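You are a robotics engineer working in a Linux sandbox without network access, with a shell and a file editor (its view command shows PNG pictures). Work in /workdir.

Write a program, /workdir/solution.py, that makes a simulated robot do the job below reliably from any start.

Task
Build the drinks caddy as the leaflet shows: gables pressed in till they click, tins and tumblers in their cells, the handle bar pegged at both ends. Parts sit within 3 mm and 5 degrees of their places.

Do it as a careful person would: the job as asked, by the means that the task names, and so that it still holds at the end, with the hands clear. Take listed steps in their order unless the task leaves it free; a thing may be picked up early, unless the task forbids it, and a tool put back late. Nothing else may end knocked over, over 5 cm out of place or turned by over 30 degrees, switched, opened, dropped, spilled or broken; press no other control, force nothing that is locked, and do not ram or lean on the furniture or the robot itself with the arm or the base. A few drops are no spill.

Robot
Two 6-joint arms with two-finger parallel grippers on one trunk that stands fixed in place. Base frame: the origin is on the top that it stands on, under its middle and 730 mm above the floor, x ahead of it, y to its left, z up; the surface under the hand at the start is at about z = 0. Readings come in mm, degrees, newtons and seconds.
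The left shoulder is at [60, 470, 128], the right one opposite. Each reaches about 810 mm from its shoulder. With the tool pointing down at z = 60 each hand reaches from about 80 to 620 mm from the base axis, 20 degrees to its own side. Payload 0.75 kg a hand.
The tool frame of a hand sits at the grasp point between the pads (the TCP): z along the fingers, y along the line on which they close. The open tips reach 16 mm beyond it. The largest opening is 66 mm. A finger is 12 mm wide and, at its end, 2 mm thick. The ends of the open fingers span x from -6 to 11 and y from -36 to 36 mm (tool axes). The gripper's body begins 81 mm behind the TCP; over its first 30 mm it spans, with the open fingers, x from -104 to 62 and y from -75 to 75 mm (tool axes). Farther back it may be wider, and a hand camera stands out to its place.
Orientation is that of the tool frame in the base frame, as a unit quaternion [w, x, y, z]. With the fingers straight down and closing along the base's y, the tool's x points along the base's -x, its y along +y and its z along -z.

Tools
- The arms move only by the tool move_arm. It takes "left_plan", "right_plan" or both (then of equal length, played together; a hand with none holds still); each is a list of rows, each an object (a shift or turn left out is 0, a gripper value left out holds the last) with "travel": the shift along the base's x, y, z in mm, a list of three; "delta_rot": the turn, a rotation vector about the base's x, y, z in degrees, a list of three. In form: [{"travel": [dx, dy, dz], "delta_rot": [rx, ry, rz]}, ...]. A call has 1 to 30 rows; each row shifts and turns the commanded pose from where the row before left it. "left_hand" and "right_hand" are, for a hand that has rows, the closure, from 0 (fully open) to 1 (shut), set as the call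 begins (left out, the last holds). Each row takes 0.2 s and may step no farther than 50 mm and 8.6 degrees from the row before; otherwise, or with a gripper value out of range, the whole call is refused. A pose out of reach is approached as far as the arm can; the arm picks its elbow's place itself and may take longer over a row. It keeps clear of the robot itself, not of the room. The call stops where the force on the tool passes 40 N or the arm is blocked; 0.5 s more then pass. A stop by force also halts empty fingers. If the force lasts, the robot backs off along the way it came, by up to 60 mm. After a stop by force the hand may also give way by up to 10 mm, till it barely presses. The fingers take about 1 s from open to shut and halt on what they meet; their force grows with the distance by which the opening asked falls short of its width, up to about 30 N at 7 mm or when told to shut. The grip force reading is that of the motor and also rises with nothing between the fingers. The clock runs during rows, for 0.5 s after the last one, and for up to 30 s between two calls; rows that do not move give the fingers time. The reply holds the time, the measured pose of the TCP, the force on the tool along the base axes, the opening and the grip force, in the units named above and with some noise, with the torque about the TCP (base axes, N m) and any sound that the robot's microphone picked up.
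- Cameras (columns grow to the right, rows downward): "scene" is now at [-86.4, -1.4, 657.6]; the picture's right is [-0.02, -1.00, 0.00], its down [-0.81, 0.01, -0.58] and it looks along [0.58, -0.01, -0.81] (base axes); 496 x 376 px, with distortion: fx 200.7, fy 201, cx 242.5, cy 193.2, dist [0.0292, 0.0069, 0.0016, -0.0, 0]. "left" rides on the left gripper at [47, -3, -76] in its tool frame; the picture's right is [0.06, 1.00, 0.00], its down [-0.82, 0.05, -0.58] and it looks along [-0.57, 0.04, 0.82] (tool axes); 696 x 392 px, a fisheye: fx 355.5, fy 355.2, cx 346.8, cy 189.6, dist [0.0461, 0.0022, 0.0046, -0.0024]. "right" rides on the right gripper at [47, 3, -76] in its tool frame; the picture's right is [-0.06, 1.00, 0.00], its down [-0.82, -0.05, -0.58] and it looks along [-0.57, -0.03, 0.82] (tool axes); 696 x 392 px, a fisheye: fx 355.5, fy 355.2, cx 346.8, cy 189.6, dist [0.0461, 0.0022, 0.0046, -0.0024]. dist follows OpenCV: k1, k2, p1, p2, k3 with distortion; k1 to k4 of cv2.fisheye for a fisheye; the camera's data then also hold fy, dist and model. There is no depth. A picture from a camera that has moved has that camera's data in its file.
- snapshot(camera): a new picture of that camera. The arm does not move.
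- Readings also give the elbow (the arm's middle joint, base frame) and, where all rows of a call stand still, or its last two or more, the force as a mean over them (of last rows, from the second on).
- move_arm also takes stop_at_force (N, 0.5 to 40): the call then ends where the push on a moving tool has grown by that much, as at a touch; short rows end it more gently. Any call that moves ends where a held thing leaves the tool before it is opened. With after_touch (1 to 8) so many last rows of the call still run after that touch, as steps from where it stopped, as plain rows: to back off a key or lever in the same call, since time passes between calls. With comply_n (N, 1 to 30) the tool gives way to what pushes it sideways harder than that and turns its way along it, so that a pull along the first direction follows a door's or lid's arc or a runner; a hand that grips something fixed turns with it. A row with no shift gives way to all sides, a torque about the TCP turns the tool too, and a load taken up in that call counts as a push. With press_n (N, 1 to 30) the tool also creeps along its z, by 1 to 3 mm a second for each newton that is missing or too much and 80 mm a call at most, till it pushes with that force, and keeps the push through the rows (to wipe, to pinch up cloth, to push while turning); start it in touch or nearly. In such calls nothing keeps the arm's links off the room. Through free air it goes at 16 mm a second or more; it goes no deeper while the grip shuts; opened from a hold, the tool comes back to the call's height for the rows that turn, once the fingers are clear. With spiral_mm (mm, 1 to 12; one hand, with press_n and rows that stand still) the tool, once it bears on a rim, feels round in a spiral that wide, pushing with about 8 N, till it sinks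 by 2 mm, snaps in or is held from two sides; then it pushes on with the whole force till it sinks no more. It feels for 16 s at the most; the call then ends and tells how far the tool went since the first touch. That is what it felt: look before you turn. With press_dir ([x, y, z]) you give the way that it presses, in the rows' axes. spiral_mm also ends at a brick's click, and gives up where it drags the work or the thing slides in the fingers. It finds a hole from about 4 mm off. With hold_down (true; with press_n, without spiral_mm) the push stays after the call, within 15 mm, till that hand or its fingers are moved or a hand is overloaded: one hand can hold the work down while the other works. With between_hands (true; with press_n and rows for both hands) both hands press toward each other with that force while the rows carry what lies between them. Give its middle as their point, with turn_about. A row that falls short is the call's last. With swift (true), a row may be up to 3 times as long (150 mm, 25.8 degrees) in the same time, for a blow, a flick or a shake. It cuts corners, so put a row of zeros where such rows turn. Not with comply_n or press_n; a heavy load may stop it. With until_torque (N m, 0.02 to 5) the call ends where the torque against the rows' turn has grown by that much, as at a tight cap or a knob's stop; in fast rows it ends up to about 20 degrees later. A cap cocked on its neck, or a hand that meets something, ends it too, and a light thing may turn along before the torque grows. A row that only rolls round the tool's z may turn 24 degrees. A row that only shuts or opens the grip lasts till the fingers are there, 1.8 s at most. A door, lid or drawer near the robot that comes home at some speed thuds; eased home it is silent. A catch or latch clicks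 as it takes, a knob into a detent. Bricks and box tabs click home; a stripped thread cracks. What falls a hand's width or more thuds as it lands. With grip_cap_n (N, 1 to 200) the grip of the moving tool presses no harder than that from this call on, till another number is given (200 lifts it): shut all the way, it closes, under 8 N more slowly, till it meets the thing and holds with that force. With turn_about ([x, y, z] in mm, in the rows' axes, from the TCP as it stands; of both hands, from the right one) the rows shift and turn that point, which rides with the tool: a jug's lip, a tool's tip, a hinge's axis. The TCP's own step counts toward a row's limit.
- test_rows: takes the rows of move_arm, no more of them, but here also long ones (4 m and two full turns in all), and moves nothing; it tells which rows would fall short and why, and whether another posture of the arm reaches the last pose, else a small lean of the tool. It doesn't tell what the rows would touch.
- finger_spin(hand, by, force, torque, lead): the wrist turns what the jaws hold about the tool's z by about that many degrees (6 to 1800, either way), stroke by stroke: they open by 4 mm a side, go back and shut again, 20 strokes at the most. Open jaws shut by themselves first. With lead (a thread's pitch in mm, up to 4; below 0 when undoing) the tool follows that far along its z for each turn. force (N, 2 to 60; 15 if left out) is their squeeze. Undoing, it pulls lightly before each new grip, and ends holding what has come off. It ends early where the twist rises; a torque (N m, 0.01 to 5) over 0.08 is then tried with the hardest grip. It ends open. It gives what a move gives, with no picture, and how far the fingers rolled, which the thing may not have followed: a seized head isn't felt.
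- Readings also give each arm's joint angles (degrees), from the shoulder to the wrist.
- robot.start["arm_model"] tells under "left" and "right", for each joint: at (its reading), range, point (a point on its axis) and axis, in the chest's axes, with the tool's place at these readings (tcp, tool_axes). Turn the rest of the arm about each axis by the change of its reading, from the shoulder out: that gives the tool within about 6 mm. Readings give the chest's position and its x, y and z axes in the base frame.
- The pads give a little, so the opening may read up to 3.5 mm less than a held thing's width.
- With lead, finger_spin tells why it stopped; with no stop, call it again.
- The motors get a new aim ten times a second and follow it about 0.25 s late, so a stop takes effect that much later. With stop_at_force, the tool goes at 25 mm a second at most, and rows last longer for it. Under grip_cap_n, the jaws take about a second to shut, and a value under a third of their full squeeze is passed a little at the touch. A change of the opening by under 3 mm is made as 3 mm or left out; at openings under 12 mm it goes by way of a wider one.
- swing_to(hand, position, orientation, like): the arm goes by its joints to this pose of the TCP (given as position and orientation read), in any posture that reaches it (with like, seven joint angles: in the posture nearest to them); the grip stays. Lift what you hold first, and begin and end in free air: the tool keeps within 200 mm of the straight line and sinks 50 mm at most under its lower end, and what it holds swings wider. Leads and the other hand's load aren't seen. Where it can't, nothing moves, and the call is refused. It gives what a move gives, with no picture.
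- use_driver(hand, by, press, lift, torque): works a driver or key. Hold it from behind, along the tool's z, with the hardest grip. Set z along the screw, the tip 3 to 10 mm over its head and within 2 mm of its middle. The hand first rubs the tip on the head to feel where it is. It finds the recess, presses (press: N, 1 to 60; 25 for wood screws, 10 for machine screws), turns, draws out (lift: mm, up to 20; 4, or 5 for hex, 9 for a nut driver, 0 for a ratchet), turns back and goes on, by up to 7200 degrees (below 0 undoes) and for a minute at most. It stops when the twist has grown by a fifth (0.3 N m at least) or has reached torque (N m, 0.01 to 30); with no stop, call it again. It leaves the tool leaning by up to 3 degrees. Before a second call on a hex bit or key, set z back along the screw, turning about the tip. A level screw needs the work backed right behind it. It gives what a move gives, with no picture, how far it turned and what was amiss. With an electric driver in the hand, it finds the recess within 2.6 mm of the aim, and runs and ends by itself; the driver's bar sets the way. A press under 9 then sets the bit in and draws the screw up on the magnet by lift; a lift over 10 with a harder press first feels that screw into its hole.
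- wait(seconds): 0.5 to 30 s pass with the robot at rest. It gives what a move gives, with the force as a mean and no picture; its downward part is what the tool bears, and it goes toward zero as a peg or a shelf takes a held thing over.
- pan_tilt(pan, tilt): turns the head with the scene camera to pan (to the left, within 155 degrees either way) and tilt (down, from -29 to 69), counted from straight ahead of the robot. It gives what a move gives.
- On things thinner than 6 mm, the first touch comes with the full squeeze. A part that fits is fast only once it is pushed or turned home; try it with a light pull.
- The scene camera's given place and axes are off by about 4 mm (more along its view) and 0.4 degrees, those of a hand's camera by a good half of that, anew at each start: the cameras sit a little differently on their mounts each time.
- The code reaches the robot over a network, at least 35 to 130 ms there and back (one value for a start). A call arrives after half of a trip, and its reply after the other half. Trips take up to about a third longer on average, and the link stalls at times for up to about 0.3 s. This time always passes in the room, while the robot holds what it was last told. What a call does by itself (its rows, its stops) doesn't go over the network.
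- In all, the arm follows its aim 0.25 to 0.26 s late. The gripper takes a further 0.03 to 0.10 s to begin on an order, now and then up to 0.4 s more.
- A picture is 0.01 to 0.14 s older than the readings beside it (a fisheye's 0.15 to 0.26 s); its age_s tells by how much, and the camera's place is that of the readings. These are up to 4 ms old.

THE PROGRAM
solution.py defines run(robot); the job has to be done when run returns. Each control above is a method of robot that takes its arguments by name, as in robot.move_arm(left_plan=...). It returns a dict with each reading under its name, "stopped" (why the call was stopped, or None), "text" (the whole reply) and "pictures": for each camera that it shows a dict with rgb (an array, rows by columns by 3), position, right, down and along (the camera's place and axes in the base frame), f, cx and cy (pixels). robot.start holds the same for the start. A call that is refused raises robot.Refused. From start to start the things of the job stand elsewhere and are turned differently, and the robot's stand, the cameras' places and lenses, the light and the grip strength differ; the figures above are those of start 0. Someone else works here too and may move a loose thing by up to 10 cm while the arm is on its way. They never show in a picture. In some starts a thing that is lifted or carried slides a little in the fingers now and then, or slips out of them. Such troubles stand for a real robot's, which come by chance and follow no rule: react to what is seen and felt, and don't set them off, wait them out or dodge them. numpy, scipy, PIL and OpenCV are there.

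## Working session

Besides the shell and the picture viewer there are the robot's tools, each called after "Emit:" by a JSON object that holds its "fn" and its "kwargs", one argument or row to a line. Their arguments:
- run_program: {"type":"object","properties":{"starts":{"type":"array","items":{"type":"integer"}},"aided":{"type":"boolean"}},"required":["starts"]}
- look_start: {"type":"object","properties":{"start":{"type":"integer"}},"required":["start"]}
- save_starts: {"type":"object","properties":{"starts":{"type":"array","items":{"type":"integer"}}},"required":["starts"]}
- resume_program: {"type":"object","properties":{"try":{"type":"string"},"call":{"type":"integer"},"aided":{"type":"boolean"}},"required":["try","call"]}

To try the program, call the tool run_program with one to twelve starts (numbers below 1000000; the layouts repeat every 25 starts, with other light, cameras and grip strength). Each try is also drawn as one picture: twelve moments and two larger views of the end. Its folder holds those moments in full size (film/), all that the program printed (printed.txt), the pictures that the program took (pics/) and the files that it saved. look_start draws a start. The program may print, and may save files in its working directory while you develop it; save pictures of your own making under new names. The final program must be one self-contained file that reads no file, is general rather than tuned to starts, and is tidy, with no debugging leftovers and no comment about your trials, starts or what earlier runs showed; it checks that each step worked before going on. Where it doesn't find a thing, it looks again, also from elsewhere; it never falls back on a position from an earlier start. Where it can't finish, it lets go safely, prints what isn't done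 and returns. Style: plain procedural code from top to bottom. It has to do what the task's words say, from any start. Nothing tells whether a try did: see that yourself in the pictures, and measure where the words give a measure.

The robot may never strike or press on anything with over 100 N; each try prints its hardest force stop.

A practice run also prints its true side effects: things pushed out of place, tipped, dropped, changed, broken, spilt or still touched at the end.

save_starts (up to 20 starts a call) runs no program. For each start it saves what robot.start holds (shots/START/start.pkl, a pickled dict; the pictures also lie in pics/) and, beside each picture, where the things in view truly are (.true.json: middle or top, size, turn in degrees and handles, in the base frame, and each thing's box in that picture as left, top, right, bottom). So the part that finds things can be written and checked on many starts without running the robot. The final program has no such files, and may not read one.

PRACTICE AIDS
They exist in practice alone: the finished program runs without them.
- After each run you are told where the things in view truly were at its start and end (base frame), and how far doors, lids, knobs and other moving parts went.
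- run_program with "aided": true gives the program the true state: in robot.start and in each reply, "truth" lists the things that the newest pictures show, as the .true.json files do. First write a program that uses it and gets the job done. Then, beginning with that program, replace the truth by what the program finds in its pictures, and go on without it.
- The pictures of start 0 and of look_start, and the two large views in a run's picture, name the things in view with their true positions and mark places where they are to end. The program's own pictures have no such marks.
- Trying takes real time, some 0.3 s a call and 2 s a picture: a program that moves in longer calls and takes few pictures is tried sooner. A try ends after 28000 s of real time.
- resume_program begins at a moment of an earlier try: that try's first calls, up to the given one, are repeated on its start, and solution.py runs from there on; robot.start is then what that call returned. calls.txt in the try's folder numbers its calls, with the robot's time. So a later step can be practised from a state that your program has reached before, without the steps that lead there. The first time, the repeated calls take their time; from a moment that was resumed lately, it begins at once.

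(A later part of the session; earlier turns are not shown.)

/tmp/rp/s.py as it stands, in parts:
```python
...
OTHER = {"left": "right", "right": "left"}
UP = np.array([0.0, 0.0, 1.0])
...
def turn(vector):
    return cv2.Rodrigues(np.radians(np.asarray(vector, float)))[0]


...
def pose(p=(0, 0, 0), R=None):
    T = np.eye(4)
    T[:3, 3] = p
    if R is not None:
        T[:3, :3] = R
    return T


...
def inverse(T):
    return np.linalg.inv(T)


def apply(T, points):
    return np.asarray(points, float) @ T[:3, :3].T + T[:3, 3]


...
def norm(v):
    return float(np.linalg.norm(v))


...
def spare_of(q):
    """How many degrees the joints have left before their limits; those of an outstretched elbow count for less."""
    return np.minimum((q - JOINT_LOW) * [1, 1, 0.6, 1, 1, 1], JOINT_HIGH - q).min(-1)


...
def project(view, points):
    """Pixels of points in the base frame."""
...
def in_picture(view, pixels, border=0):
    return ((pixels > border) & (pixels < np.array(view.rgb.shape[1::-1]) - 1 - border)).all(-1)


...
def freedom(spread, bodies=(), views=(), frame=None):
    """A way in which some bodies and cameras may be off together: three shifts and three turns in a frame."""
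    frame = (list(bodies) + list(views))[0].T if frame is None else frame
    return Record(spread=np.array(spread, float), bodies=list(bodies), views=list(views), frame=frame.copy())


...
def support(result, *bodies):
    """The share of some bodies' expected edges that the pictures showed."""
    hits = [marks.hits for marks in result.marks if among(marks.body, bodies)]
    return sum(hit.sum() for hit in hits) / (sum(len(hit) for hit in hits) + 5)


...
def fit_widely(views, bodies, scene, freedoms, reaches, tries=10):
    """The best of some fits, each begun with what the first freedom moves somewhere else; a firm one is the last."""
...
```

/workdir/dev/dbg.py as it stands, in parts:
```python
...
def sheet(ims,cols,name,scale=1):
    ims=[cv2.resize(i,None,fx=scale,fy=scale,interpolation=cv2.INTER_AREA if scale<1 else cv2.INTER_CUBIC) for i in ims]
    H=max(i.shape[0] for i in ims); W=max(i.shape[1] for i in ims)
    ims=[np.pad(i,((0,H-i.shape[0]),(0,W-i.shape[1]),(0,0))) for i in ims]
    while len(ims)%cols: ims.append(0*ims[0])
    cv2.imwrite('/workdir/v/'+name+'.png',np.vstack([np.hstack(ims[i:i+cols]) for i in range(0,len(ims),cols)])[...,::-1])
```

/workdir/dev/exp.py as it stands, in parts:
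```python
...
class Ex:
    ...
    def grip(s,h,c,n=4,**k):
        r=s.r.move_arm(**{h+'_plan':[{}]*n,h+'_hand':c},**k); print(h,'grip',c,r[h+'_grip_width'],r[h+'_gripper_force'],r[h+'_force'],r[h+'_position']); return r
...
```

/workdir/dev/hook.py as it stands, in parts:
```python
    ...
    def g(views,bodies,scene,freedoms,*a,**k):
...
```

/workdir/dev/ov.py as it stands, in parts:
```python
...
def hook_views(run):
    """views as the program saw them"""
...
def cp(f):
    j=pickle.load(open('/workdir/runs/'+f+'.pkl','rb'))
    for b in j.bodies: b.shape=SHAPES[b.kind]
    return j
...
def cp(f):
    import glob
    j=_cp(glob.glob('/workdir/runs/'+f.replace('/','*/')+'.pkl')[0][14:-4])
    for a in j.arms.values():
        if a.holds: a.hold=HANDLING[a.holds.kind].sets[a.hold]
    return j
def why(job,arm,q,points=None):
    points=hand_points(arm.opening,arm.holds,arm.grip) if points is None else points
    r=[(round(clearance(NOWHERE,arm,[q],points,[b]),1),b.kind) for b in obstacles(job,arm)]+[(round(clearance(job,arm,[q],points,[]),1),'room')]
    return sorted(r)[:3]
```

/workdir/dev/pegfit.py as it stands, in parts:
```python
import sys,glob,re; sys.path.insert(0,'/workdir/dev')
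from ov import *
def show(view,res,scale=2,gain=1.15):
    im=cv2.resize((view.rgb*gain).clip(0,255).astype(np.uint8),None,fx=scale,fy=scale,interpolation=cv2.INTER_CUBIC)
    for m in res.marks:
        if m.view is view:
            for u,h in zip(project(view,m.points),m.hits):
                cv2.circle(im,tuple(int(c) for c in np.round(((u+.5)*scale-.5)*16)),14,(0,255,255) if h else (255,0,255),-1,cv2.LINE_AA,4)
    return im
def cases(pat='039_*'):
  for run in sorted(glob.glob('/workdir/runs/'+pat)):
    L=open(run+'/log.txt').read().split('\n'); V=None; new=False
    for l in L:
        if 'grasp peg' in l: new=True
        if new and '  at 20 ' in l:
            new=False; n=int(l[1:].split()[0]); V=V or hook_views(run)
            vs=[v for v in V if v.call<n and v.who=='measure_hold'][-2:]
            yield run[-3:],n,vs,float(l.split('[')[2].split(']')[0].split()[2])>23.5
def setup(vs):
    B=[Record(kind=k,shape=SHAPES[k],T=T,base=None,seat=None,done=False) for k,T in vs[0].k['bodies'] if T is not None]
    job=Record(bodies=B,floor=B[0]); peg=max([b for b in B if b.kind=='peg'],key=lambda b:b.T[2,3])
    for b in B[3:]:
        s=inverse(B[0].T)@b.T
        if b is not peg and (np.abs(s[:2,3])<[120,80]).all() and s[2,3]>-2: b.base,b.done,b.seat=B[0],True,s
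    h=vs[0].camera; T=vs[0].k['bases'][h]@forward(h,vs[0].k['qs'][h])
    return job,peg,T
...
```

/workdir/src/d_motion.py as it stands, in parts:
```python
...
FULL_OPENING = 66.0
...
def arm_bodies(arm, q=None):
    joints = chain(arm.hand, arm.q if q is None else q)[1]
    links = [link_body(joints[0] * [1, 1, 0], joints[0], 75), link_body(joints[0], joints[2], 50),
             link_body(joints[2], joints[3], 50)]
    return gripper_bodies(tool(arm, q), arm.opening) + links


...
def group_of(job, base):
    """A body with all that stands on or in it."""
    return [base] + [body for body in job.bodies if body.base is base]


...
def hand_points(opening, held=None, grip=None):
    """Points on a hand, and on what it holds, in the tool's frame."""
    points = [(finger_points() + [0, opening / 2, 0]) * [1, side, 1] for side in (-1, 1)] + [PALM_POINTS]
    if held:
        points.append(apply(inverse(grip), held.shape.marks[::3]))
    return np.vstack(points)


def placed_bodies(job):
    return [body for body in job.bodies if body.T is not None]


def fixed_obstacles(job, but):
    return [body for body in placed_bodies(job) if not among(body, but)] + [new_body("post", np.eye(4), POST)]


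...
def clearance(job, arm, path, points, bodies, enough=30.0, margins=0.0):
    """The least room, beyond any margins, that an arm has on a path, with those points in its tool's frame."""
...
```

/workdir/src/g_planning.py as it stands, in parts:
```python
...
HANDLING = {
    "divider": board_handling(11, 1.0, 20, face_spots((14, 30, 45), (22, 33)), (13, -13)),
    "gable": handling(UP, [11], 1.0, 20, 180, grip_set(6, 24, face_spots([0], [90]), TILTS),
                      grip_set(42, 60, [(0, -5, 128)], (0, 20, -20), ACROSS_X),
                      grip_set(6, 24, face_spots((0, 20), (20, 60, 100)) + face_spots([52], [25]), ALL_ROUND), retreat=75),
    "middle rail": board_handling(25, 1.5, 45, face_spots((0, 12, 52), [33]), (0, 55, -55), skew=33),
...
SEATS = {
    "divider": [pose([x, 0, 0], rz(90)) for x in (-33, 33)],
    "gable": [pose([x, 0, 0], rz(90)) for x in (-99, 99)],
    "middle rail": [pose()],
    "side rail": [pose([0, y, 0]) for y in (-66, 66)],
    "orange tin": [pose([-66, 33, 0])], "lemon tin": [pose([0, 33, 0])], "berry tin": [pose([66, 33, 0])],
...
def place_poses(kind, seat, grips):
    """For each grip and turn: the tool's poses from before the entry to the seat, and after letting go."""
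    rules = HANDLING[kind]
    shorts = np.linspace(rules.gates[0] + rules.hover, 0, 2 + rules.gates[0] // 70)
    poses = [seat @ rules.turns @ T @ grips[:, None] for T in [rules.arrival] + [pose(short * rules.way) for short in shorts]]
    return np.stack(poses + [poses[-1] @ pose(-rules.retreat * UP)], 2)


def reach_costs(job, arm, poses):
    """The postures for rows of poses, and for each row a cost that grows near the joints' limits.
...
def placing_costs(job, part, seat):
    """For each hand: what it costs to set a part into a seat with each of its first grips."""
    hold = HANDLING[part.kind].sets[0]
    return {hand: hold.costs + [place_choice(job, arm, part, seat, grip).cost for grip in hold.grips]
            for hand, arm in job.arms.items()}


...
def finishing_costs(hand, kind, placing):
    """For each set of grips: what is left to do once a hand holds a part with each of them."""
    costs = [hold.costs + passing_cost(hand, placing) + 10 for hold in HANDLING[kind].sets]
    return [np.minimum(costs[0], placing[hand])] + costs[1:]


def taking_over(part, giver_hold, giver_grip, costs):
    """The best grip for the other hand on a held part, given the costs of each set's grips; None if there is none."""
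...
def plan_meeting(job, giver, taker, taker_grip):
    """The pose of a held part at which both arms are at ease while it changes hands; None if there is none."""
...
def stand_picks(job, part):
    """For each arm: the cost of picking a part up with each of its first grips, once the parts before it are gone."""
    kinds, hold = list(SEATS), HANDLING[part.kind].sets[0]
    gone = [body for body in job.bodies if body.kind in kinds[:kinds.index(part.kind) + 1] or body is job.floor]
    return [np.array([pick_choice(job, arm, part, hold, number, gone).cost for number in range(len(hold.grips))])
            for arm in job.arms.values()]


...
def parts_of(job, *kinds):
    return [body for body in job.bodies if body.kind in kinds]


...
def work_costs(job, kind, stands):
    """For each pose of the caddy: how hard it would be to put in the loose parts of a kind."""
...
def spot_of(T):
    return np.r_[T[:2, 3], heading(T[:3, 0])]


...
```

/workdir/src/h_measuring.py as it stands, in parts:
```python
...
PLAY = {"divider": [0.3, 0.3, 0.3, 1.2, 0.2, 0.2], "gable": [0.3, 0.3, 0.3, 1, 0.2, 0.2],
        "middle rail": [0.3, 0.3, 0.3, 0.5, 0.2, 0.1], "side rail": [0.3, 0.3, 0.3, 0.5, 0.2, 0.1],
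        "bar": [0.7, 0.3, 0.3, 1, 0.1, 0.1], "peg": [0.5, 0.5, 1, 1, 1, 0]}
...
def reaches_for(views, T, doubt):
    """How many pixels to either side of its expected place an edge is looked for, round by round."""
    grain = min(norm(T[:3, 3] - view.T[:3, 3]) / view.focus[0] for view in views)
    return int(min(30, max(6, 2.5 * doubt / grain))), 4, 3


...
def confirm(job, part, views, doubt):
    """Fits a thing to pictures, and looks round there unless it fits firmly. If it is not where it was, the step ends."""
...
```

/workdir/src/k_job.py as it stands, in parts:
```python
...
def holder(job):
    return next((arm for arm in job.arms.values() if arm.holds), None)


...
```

View /workdir/v/a.png

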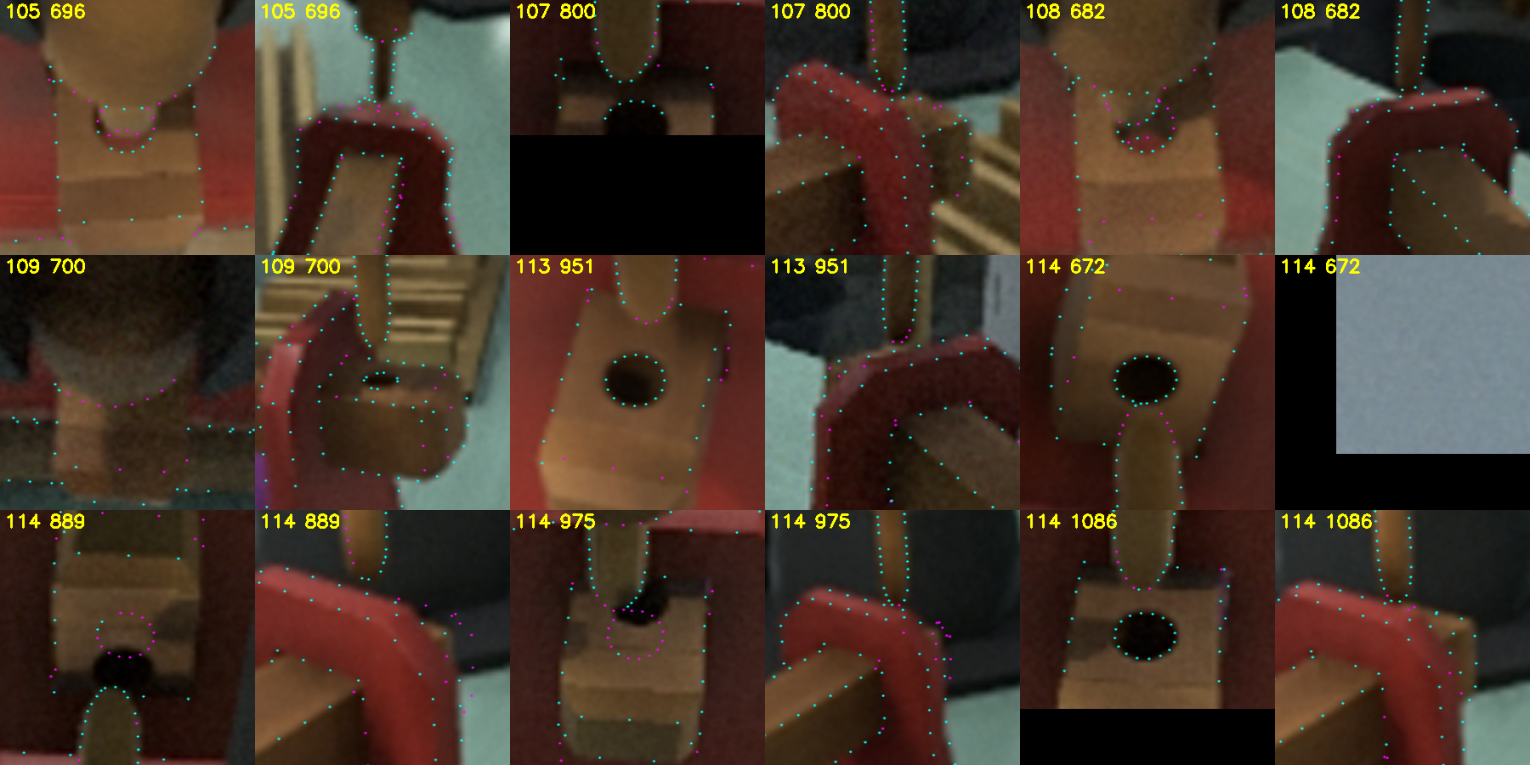

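```bash
cd /workdir && cat > /tmp/t3.py <<'EOF'
import sys,glob,re; sys.path.insert(0,'/workdir/dev')
from pegfit import *
ims=[]
for name,n in (('109',755),('113',792),('113',921),('107',771),('114',760)):
    run=glob.glob('/workdir/runs/039_start'+name)[0]
    if name=='114': n=int([l for l in open(run+'/log.txt') if "seats [('peg'" in l][0][1:].split()[0])
    vs=[v for v in hook_views(run) if v.call<=n][-2:]
    job,peg,T=setup(vs); peg.base,peg.done,peg.seat=job.floor,True,inverse(job.floor.T)@peg.T
    confirm(job,job.floor,vs,3)
    for part in parts_of(job,'peg'):
        fr=[freedom(2.5*np.array(PLAY['peg']),[part])]+[freedom([1,1,1,.3,.3,.3],views=vs[1:],frame=job.floor.T)]
        r=fit_widely(vs,group_of(job,job.floor),placed_bodies(job),fr,reaches_for(vs,part.T,3),3)
        print(name,n,round(support(r,part),2),[(int(m.hits.sum()),len(m.hits)) for m in r.marks if m.body is part])
        for v in vs:
            u=(project(v,apply(part.T,[0,0,5]))*2.5).astype(int)
            if in_picture(v,u/2.5) and support(r,part)<.35:
                im=np.pad(show(v,r,2.5),((120,120),(120,120),(0,0)))[u[1]:u[1]+240,u[0]:u[0]+240][::-1,::-1].copy()
                cv2.putText(im,'%s %d'%(name,n),(5,20),0,0.7,(255,255,0),2); ims.append(im)
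sheet(ims,5,'a',1)
EOF
python /tmp/t3.py
```

```text
109 755 0.36 [(9, 20)]
109 755 0.82 [(28, 29)]
113 792 0.81 [(25, 26)]
113 792 0.0 []
113 921 0.0 []
113 921 0.79 [(26, 28)]
107 771 0.75 [(27, 27), (22, 33)]
107 771 0.0 []
114 752 0.0 []
114 752 0.72 [(22, 24), (28, 40)]
```

View /workdir/v/a.png

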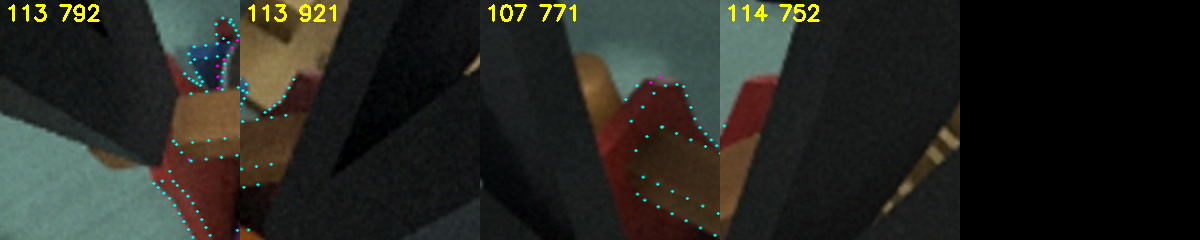

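```bash
cd /workdir && for s in 106 113; do echo "-- $s"; ./pg 039_start$s "tumbler" "TROUBLE|seats|patch|==== peg" | sed '/==== peg/,$d' | W=200 cut -c1-200; done; for s in 103 109 112 114; do grep -B3 "out of the .* reach" runs/039_start$s/log.txt | grep -v KEY | cut -c1-170| sed "s/^/$s /"; done
```

```text
-- 106
449 TROUBLE tumbler the tumbler is not where it was ['pick_up', 'take', 'seize', 'confirm']
485 seats [('tum', [0.5, -1.0, 0.7])]
528 seats [('tum', [0.0, -1.0, -0.3])]
572 seats [('tum', [1.1, 0.6, 0.8])]
578 seats [('ora', [0.8, -0.1, -0.3]), ('lem', [-0.4, 0.7, -0.4]), ('ber', [0.2, 0.3, -0.2]), ('tum', [-0.4, -0.5, 1.2]), ('t
614 seats [('tum', [0.6, -0.4, -0.6])]
-- 113
454 TROUBLE tumbler the tumbler is gone from its place ['pick_up', 'take', 'seize', 'confirm']
458 patch [359 -332 39] tumbler (([407., -304., 93]), ([0.52, 0.03, -0.86]))
494 seats [('tum', [-1.1, 0.6, -0.3])]
531 seats [('tum', [-2.3, 1.4, 0.7])]
531 TROUBLE tumbler the tumbler is off its place ['check_seats', 'check_seats']
575 seats [('tum', [0.7, 0.7, -0.1])]
577 TROUBLE tumbler the tumbler is not where it was ['pick_up', 'take', 'seize', 'confirm']
614 seats [('tum', [-0.5, 1.6, 0.9])]
619 seats [('ora', [0.5, 2.4, -0.4]), ('lem', [0.1, 0.7, -0.4]), ('ber', [0.7, -0.7, -0.0]), ('tum', [-0.3, 1.9, 1.1]), ('tum
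654 seats [('ora', [0.5, -1.1, -0.0])]
103 [492 895] plan ('right', 51) 0.2s
103 [494 901] fit 130 confirm tu:55 all:55 err 0.9 firm 0.28
103 [494 901] fit 131 confirm tu:63 all:63 err 0.7 firm 0.33
103 [495 907] TROUBLE tumbler a pose is out of the right arm's reach ['pick_up', 'take', 'seize', 'reach']
109 [309 546] fit 84 confirm or:60 all:60 err 1.2 firm 0.29
109 [309 546] fit 85 confirm or:70 all:70 err 0.2 firm 0.47
109 [309 546] grasp orange tin left 53 [481.9 509.6   2.2] lean 0 tool [-0.  0. -1.]
109 [310 548] TROUBLE orange tin a pose is out of the left arm's reach ['pick_up', 'take', 'seize', 'grasp']
112 [313 569] fit 85 confirm or:68 all:68 err 0.5 firm 0.30
112 [313 569] fit 86 confirm or:68 all:68 err 0.0 firm 0.42
112 [313 569] grasp orange tin left 53 [431.9 337.7  -0. ] lean 0 tool [-0.  0. -1.]
112 [314 571] TROUBLE orange tin a pose is out of the left arm's reach ['pick_up', 'take', 'seize', 'grasp']
112 --
112 [530 926] plan ('right', 46) 0.2s
112 [532 931] fit 141 confirm tu:58 all:58 err 0.6 firm 0.32
112 [532 931] fit 142 confirm tu:70 all:70 err 0.3 firm 0.28
112 [533 937] TROUBLE tumbler a pose is out of the right arm's reach ['pick_up', 'take', 'seize', 'reach']
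114 [371 676] fit 100 confirm le:60 all:60 err 0.2 firm 0.26
114 [371 676] fit 101 confirm le:63 all:63 err 0.1 firm 0.37
114 [371 676] grasp lemon tin left 53 [410.7 310.6  -1.4] lean 0 tool [ 0.  0. -1.]
114 [372 677] TROUBLE lemon tin a pose is out of the left arm's reach ['pick_up', 'take', 'seize', 'grasp']
```

```bash
cd /workdir && W=150 ./pg 039_start110 "gable" "TROUBLE|plan|grasp|patch|SPIRAL|  at (5|-1.5) |STOP|handover|move_caddy|held moved"; grep -E "move_caddy|walls" runs/039_start110/log.txt | cut -c1-100; W=150 ./pg 039_start111 "bar" "TROUBLE|plan|grasp|patch|SPIRAL|STOP|handover|move_caddy"
```

```text
140 plan ('left', 24) 0.4s
144 grasp gable left 6 [205.2 284 19.5] lean 0 tool [-0.45 0.22 -0.87]
159 held moved [-0.6 0.2 -0.7 0.2 -0 -0.2] floor [-0.5 -0.4 0 ] 
163 held moved [0.1 0 0 0.1 -0 -0.1] floor [-0 -0.1 -0 ] 
166 at 5 [-0.9 1.7 11.1 0.6 0.4 0.1] [-3.3 0.4 13.9]
169 held moved [-0 -0.1 -0.2 0.3 0.2 -0.2] floor [-0.1 0 0.2] 
174 at 5 [-1.8 3.7 11 0.5 0.6 -0.4] [-2.6 -2.9 15.9]
174 SPIRAL
177 held moved [-0.1 -0.1 -1.4 -0.1 0.9 0.2] floor [1.1 0.1 -0.3] 
179 held moved [-0 -0.1 -0.2 0.2 -0.1 -0.1] floor [0.1 -0.3 0.3] 
182 held moved [0.1 0.2 0.4 -0.8 -0.5 0.3] floor [0.4 -0 0 ] 
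189 at 5 [-0.4 -1.3 0.7 -0.7 -0.1 0.1] [-1.3 -2.1 8.8]
190 at -1.5 [-1.5 0.3 -0.1 -0.3 0.2 -0.5] [-0.8 -5 11.2]
192 held moved [0 -0.3 -0.5 1 0.1 -0.2] floor [0 -0.5 0 ] 
195 plan ('left', 109) 0.2s
201 grasp gable left 6 [225.1 325.5 22 ] lean 1 tool [-0.45 0.23 -0.86]
207 handover from left {'left': None, 'right': 5}
207 TROUBLE gable the gable cannot change hands ['get_ready', 'hand_over', 'hand_over']
207 handover from left {'left': None, 'right': 5}
207 TROUBLE gable the gable cannot change hands ['get_ready', 'hand_over', 'hand_over']
207 handover from left {'left': None, 'right': 5}
207 TROUBLE gable the gable cannot change hands ['get_ready', 'hand_over', 'hand_over']
212 plan ('left', 99) 0.4s
214 TROUBLE gable the gable is gone from its place ['pick_up', 'take', 'seize', 'confirm']
218 patch [440 422 79] gable (([441., 423., 2]), ([0.82, -0.57, -0 ]))
218 plan ('left', 214) 0.1s
222 grasp gable left 42 [441.7 423.6 1.7] lean 90 tool [-0 0 -1]
228 handover from left {'left': None, 'right': 5}
236 grasp gable right 6 [358 -26.6 209.4] lean 107 tool [0.94 0.35 -0.06]
243 handover from right {'left': None, 'right': 5}
254 grasp gable left 6 [369.2 -9.4 174.4] lean 68 tool [-0.03 -0.93 -0.37]
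261 handover from left {'left': None, 'right': 5}
271 grasp gable right 6 [424.5 -135.1 146.8] lean 83 tool [0.11 0.91 -0.4 ]
278 handover from right {'left': None, 'right': 5}
288 grasp gable left 6 [369.1 -5.6 178 ] lean 68 tool [-0.02 -0.93 -0.38]
295 TROUBLE gable no arm can take the gable to its place ['get_ready']
295 move_caddy [256 19 -98] [256 19 -98]
295 handover from left {'left': None, 'right': 5}
305 grasp gable right 6 [424.2 -136.3 147 ] lean 84 tool [0.11 0.91 -0.41]
312 handover from right {'left': None, 'right': 5}
322 grasp gable left 6 [369.5 -7.4 179.7] lean 69 tool [-0.02 -0.93 -0.37]
329 handover from left {'left': None, 'right': 5}
337 grasp gable right 6 [370.1 -2.9 173.5] lean 65 tool [-0.02 1 -0.08]
344 handover from right {'left': None, 'right': 5}
354 grasp gable left 6 [370.8 -8.7 180.9] lean 67 tool [-0.02 -0.92 -0.38]
361 TROUBLE gable no arm can take the gable to its place ['get_ready']
 arm, seat = get_ready(job, job.plan.seat)
[54 137] walls [750. 580. 880.] [('floor', array([261.,  22.,  11.])), ('plate ', array([189., 262.,
[107 242] move_caddy [262.  21. -84.] [255.  21. -97.]
[295 603] move_caddy [256.  19. -98.] [256.  19. -98.]
578 plan ('left', 102) 0.1s
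583 grasp bar left 16 [399.7 17 5.2] lean 0 tool [0 -0 -1]
589 handover from left {'left': None, 'right': 15}
589 TROUBLE bar the bar cannot change hands ['get_ready', 'hand_over', 'hand_over']
589 handover from left {'left': None, 'right': 15}
589 TROUBLE bar the bar cannot change hands ['get_ready', 'hand_over', 'hand_over']
589 handover from left {'left': None, 'right': 15}
589 TROUBLE bar the bar cannot change hands ['get_ready', 'hand_over', 'hand_over']
595 plan ('left', 78) 0.1s
599 grasp bar left 16 [452.9 366.1 6 ] lean 1 tool [0.02 -0 -1 ]
605 handover from left {'left': None, 'right': 15}
614 grasp bar right 16 [439.4 116.7 107.8] lean 80 tool [0.9 -0.11 -0.42]
650 plan ('right', 20) 3.3s
652 TROUBLE peg the peg is gone from its place ['pick_up', 'take', 'seize', 'confirm']
655 patch [303 -288 25] peg (([326., -294., 17]), ([0.43, -0.9 , 0.02]))
655 plan ('right', 18) 9.0s
659 grasp peg right 16 [310 -229.7 38.3] lean 0 tool [0 -0 -1]
676 TROUBLE peg the peg has slid in the fingers ['set_in', 'arrive']
697 plan ('right', 279) 3.8s
701 grasp peg right 52 [325.6 -294.2 16.9] lean 90 tool [0.45 0.22 -0.87]
705 TROUBLE peg the fingers met something on their way to the peg ['pick_up', 'take', 'seize', 'grasp']
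705 plan ('right', 274) 3.4s
709 grasp peg right 52 [330.5 -291 17.1] lean 89 tool [0.22 0.1 -0.97]
713 TROUBLE peg the fingers met something on their way to the peg ['pick_up', 'take', 'seize', 'grasp']
713 plan None 2.1s
713 TROUBLE peg no arm can get at the peg ['pick_up']
717 patch [331 -291 17] peg (([334., -292., 12]), ([0.23, -0.85, 0.47]))
717 move_caddy [206 0 -99] [206 0 -99]
717 plan ('right', 148) 2.7s
721 grasp peg right 16 [330.3 -287.3 8.2] lean 67 tool [-0.37 0.26 -0.89]
725 TROUBLE peg the fingers met something on their way to the peg ['pick_up', 'take', 'seize', 'grasp']
 take(job, job.plan)
 arm.grip, arm.holds, arm.hold = seize(job, plan), part, plan.hold
 grip = inverse(plan.turn) @ grasp(job, arm, part, plan.hold, grip)
 File "solution.py", line 2581, in grasp
 P('grasp',part.kind,arm.hand,hold.width,(part.T[:3,3]).round(1),'lean %.0f'%lean(part.T),'tool',(part.T@grip)[:3,2]); g=_grasp(job,arm,part,hold,grip
 File "solution.py", line 2043, in grasp
```

```bash
cd /workdir && sed -n '/^_cp=cp/,/^def why/p' dev/ov.py | head -14; cat > /tmp/t4.py <<'EOF'
import sys; sys.path.insert(0,'/workdir/dev')
from ov import *
import time
np.set_printoptions(precision=1,suppress=True)
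for name in ('039_start110/cp_207','039_start111/cp_589','039_start110/cp_295'):
    job=cp(name); job.failed_picks=[]; g=holder(job); part=g.holds; t=job.arms[OTHER[g.hand]]
    pl=placing_costs(job,part,job.plan.seat); print(name,g.hand,g.grip[:3,3],g.grip[:3,2],g.grip[:3,0],pl['right'],spot_of(job.floor.T),job.plan.seat[:3,3])
    over=taking_over(part,g.hold,g.grip,finishing_costs(t.hand,part.kind,pl))
    print('  over',over and (over.cost,over.hold.width,(over.turn@over.grip)[:3,3],(over.turn@over.grip)[:3,2],(over.turn@over.grip)[:3,0]), over and plan_meeting(job,g,t,over.turn@over.grip) is not None)
EOF
python /tmp/t4.py
```

```text
_cp=cp
def cp(f):
    import glob
    j=_cp(glob.glob('/workdir/runs/'+f.replace('/','*/')+'.pkl')[0][14:-4])
    for a in j.arms.values():
        if a.holds: a.hold=HANDLING[a.holds.kind].sets[a.hold]
    return j
def why(job,arm,q,points=None):
039_start110/cp_207 left [27.5  0.  67.3] [-0.5  0.  -0.9] [-0.9  0.   0.5] [ 5.   9.   9.  17.1 13.1 28.7 28.7] [255.8  19.3 -98.2] [99.  0.  0.]
  over (np.float64(27.291891874150245), 6, array([-2.8,  0. , 99.9]), array([ 0.5,  0. , -0.9]), array([-0.9,  0. , -0.5])) False
039_start111/cp_589 left [ 2.4  0.  10.8] [ 0.  0. -1.] [-1.  0. -0.] [ inf 15.1  inf] [205.9  -0.1 -99.5] [  0.   0. 128.]
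  over (np.float64(30.394909049507362), 16, array([-117. ,    0. ,   13.1]), array([ 0.4,  0. , -0.9]), array([-0.9,  0. , -0.4])) False
039_start110/cp_295 left [  2.7   0.  100.6] [ 0.  0. -1.] [-1.  0. -0.] [ 5.   9.   9.  17.1 13.1 28.7 28.7] [255.8  19.3 -98.2] [99.  0.  0.]
  over (np.float64(96.07421626240424), 6, array([ 7.2, -0. , 12.6]), array([-0.5,  0. ,  0.9]), array([-0.9,  0. , -0.5])) True
```

```bash
cd /workdir && cat > /tmp/t4.py <<'EOF'
import sys; sys.path.insert(0,'/workdir/dev')
from ov import *
import time
np.set_printoptions(precision=1,suppress=True)
for name in ('039_start110/cp_207','039_start111/cp_589'):
    job=cp(name); job.failed_picks=[]; giver=holder(job); part=giver.holds; taker=job.arms[OTHER[giver.hand]]
    pl=placing_costs(job,part,job.plan.seat)
    over=taking_over(part,giver.hold,giver.grip,finishing_costs(taker.hand,part.kind,pl)); taker_grip=over.turn@over.grip
    bodies=fixed_obstacles(job, [giver.holds]); t=time.time()
    random = np.random.default_rng(4)
    T = np.tile(np.eye(4), (6000, 1, 1))
    T[:, :3, :3] = Rotation.from_quat(random.normal(size=(len(T), 4))).as_matrix()
    middles = random.uniform([240, -120, 150], [460, 200, 280], (len(T), 3))
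    T[:, :3, 3] = middles - T[:, :3, :3] @ (giver.grip + taker_grip)[:3, 3] / 2
    rows = [np.stack([T @ grip, T @ grip @ pose(-back * UP)], 1) for grip, back in ((giver.grip, 90), (taker_grip, 50))]
    (giving, costs), (taking, more) = (reach_costs(job, arm, poses) for arm, poses in zip((giver, taker), rows))
    print(name,np.isfinite(costs).sum(),np.isfinite(more).sum(),np.isfinite(costs+more).sum(),time.time()-t,norm(apply(giver.grip,-200*UP)-apply(taker_grip,-200*UP)))
    costs=costs+more
    for row in np.argsort(costs)[:min(8, np.isfinite(costs).sum())]:
        links = arm_bodies(giver, giving[row, 0])[3:]
        print(middles[row],round(costs[row]),round(clearance(job, giver, giving[row], hand_points(giver.opening, part, giver.grip), bodies)),round(clearance(job, taker, taking[row], hand_points(FULL_OPENING), bodies)),round(clearance(job, taker, taking[row], hand_points(FULL_OPENING), links)))
EOF
python /tmp/t4.py
```

```text
039_start110/cp_207 1398 1405 232 0.026735544204711914 232.48288027112181
[322.4 -55.  209.1] 8 4 30 -4
[309.8 -56.9 196. ] 8 6 7 17
[ 294.2 -105.7  237.8] 8 -14 30 -3
[338.4  12.9 231. ] 9 30 -2 -2
[315.3 -20.1 247. ] 9 -5 12 18
[303.6 -53.5 219.5] 9 30 30 -6
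[345.5  21.  187. ] 9 -30 30 25
[335.7  74.7 250.8] 9 3 30 -2
039_start111/cp_589 1344 1390 214 0.024967432022094727 204.53925904491808
[350.9   9.2 201.5] 7 -13 29 14
[ 375.8 -105.   250. ] 8 2 30 3
[396.5 -53.  241.5] 9 3 30 7
[275.6  46.9 156.4] 9 -3 30 4
[338.4  12.9 231. ] 9 -29 -15 3
[329.4 -34.5 176. ] 9 -17 -6 0
[377.6  38.3 152.2] 9 30 27 3
[346.9 -24.2 204.6] 9 -19 -3 15
```

```bash
cd /workdir && grep -E "move_caddy|after" runs/039_start112/log.txt | cut -c1-70 | sed -n '1,4p;16,19p'; sed -n '/^def why/,$p' dev/ov.py | head -24; cat > /tmp/t5.py <<'EOF'
import sys,glob; sys.path.insert(0,'/workdir/dev')
from ov import *
np.set_printoptions(precision=1,suppress=True)
f=sorted(glob.glob('runs/039_start112/cp_5*'))[-1]; job=cp(f[5:-4]); job.failed_picks=[]
bar=parts_of(job,'bar')[0]
if bar.T is None: bar.T=bar.last_seen
print(placing_costs(job,bar,SEATS['bar'][0]),work_costs(job,'bar',job.floor.T[None])**.5,stand_picks(job,bar))
for arm in job.arms.values():
    P=place_poses('bar',job.floor.T@SEATS['bar'][0],HANDLING['bar'].sets[0].grips); q,c=reach_costs(job,arm,P)
    for i,j in np.argwhere(c<np.inf): print(arm.hand,i,j,c[i,j],[why(job,arm,x,hand_points(20)) for x in q[i,j]][-2:], spare_of(q[i,j]))
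EOF
python /tmp/t5.py
```

```text
[84 176] after [314.  87.  -1.]
[99 213] move_caddy [314.  87.  -1.] [194.  81.  79.]
[131 260] after [195.  81.  79.]
[168 324] after [195.  80.  79.]
[582 1027] move_caddy [196.  82.  79.] [196.  82.  79.]
[585 1036] move_caddy [196.  82.  79.] [196.  82.  79.]
[589 1048] move_caddy [196.  82.  79.] [196.  82.  79.]
[592 1056] move_caddy [196.  82.  79.] [196.  82.  79.]
def why(job,arm,q,points=None):
    points=hand_points(arm.opening,arm.holds,arm.grip) if points is None else points
    r=[(round(clearance(NOWHERE,arm,[q],points,[b]),1),b.kind) for b in obstacles(job,arm)]+[(round(clearance(job,arm,[q],points,[]),1),'room')]
    return sorted(r)[:3]
{'left': array([11.1, 12.4, 15.4]), 'right': array([13.8, 13.6, 27.6])} [69.6] [array([inf, inf, inf]), array([inf, inf, inf])]
left 0 1 4.5766320427104015 [[(np.float64(4.8), 'gable'), (30.0, 'bar'), (30.0, 'berry tin')], [(30.0, 'bar'), (30.0, 'berry tin'), (30.0, 'divider')]] [35.6 35.6 35.3 33.8 35.2 39.4 42.8]
left 1 1 4.191512937972964 [[(np.float64(5.3), 'gable'), (30.0, 'bar'), (30.0, 'berry tin')], [(np.float64(24.3), 'gable'), (30.0, 'bar'), (30.0, 'berry tin')]] [39.6 39.6 36.8 36.8 39.6 45.  49.3]
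left 2 1 5.0147251635707555 [[(np.float64(4.5), 'gable'), (30.0, 'bar'), (30.0, 'berry tin')], [(30.0, 'bar'), (30.0, 'berry tin'), (30.0, 'divider')]] [30.9 30.9 33.8 30.9 31.  34.1 36.5]
right 0 0 8.274525873345784 [[(np.float64(5.2), 'gable'), (30.0, 'bar'), (30.0, 'berry tin')], [(30.0, 'bar'), (30.0, 'berry tin'), (30.0, 'divider')]] [19.1 19.1 25.8 25.2 23.5 24.6 31. ]
right 1 0 6.168108656157877 [[(np.float64(5.7), 'gable'), (30.0, 'bar'), (30.0, 'berry tin')], [(np.float64(24.8), 'gable'), (30.0, 'bar'), (30.0, 'berry tin')]] [25.3 25.3 32.9 37.6 37.2 39.2 44.7]
right 2 0 18.26897796897469 [[(np.float64(4.9), 'gable'), (30.0, 'bar'), (30.0, 'berry tin')], [(30.0, 'bar'), (30.0, 'berry tin'), (30.0, 'divider')]] [12.8 12.8 18.6 12.2  9.2  9.4 15.5]
```

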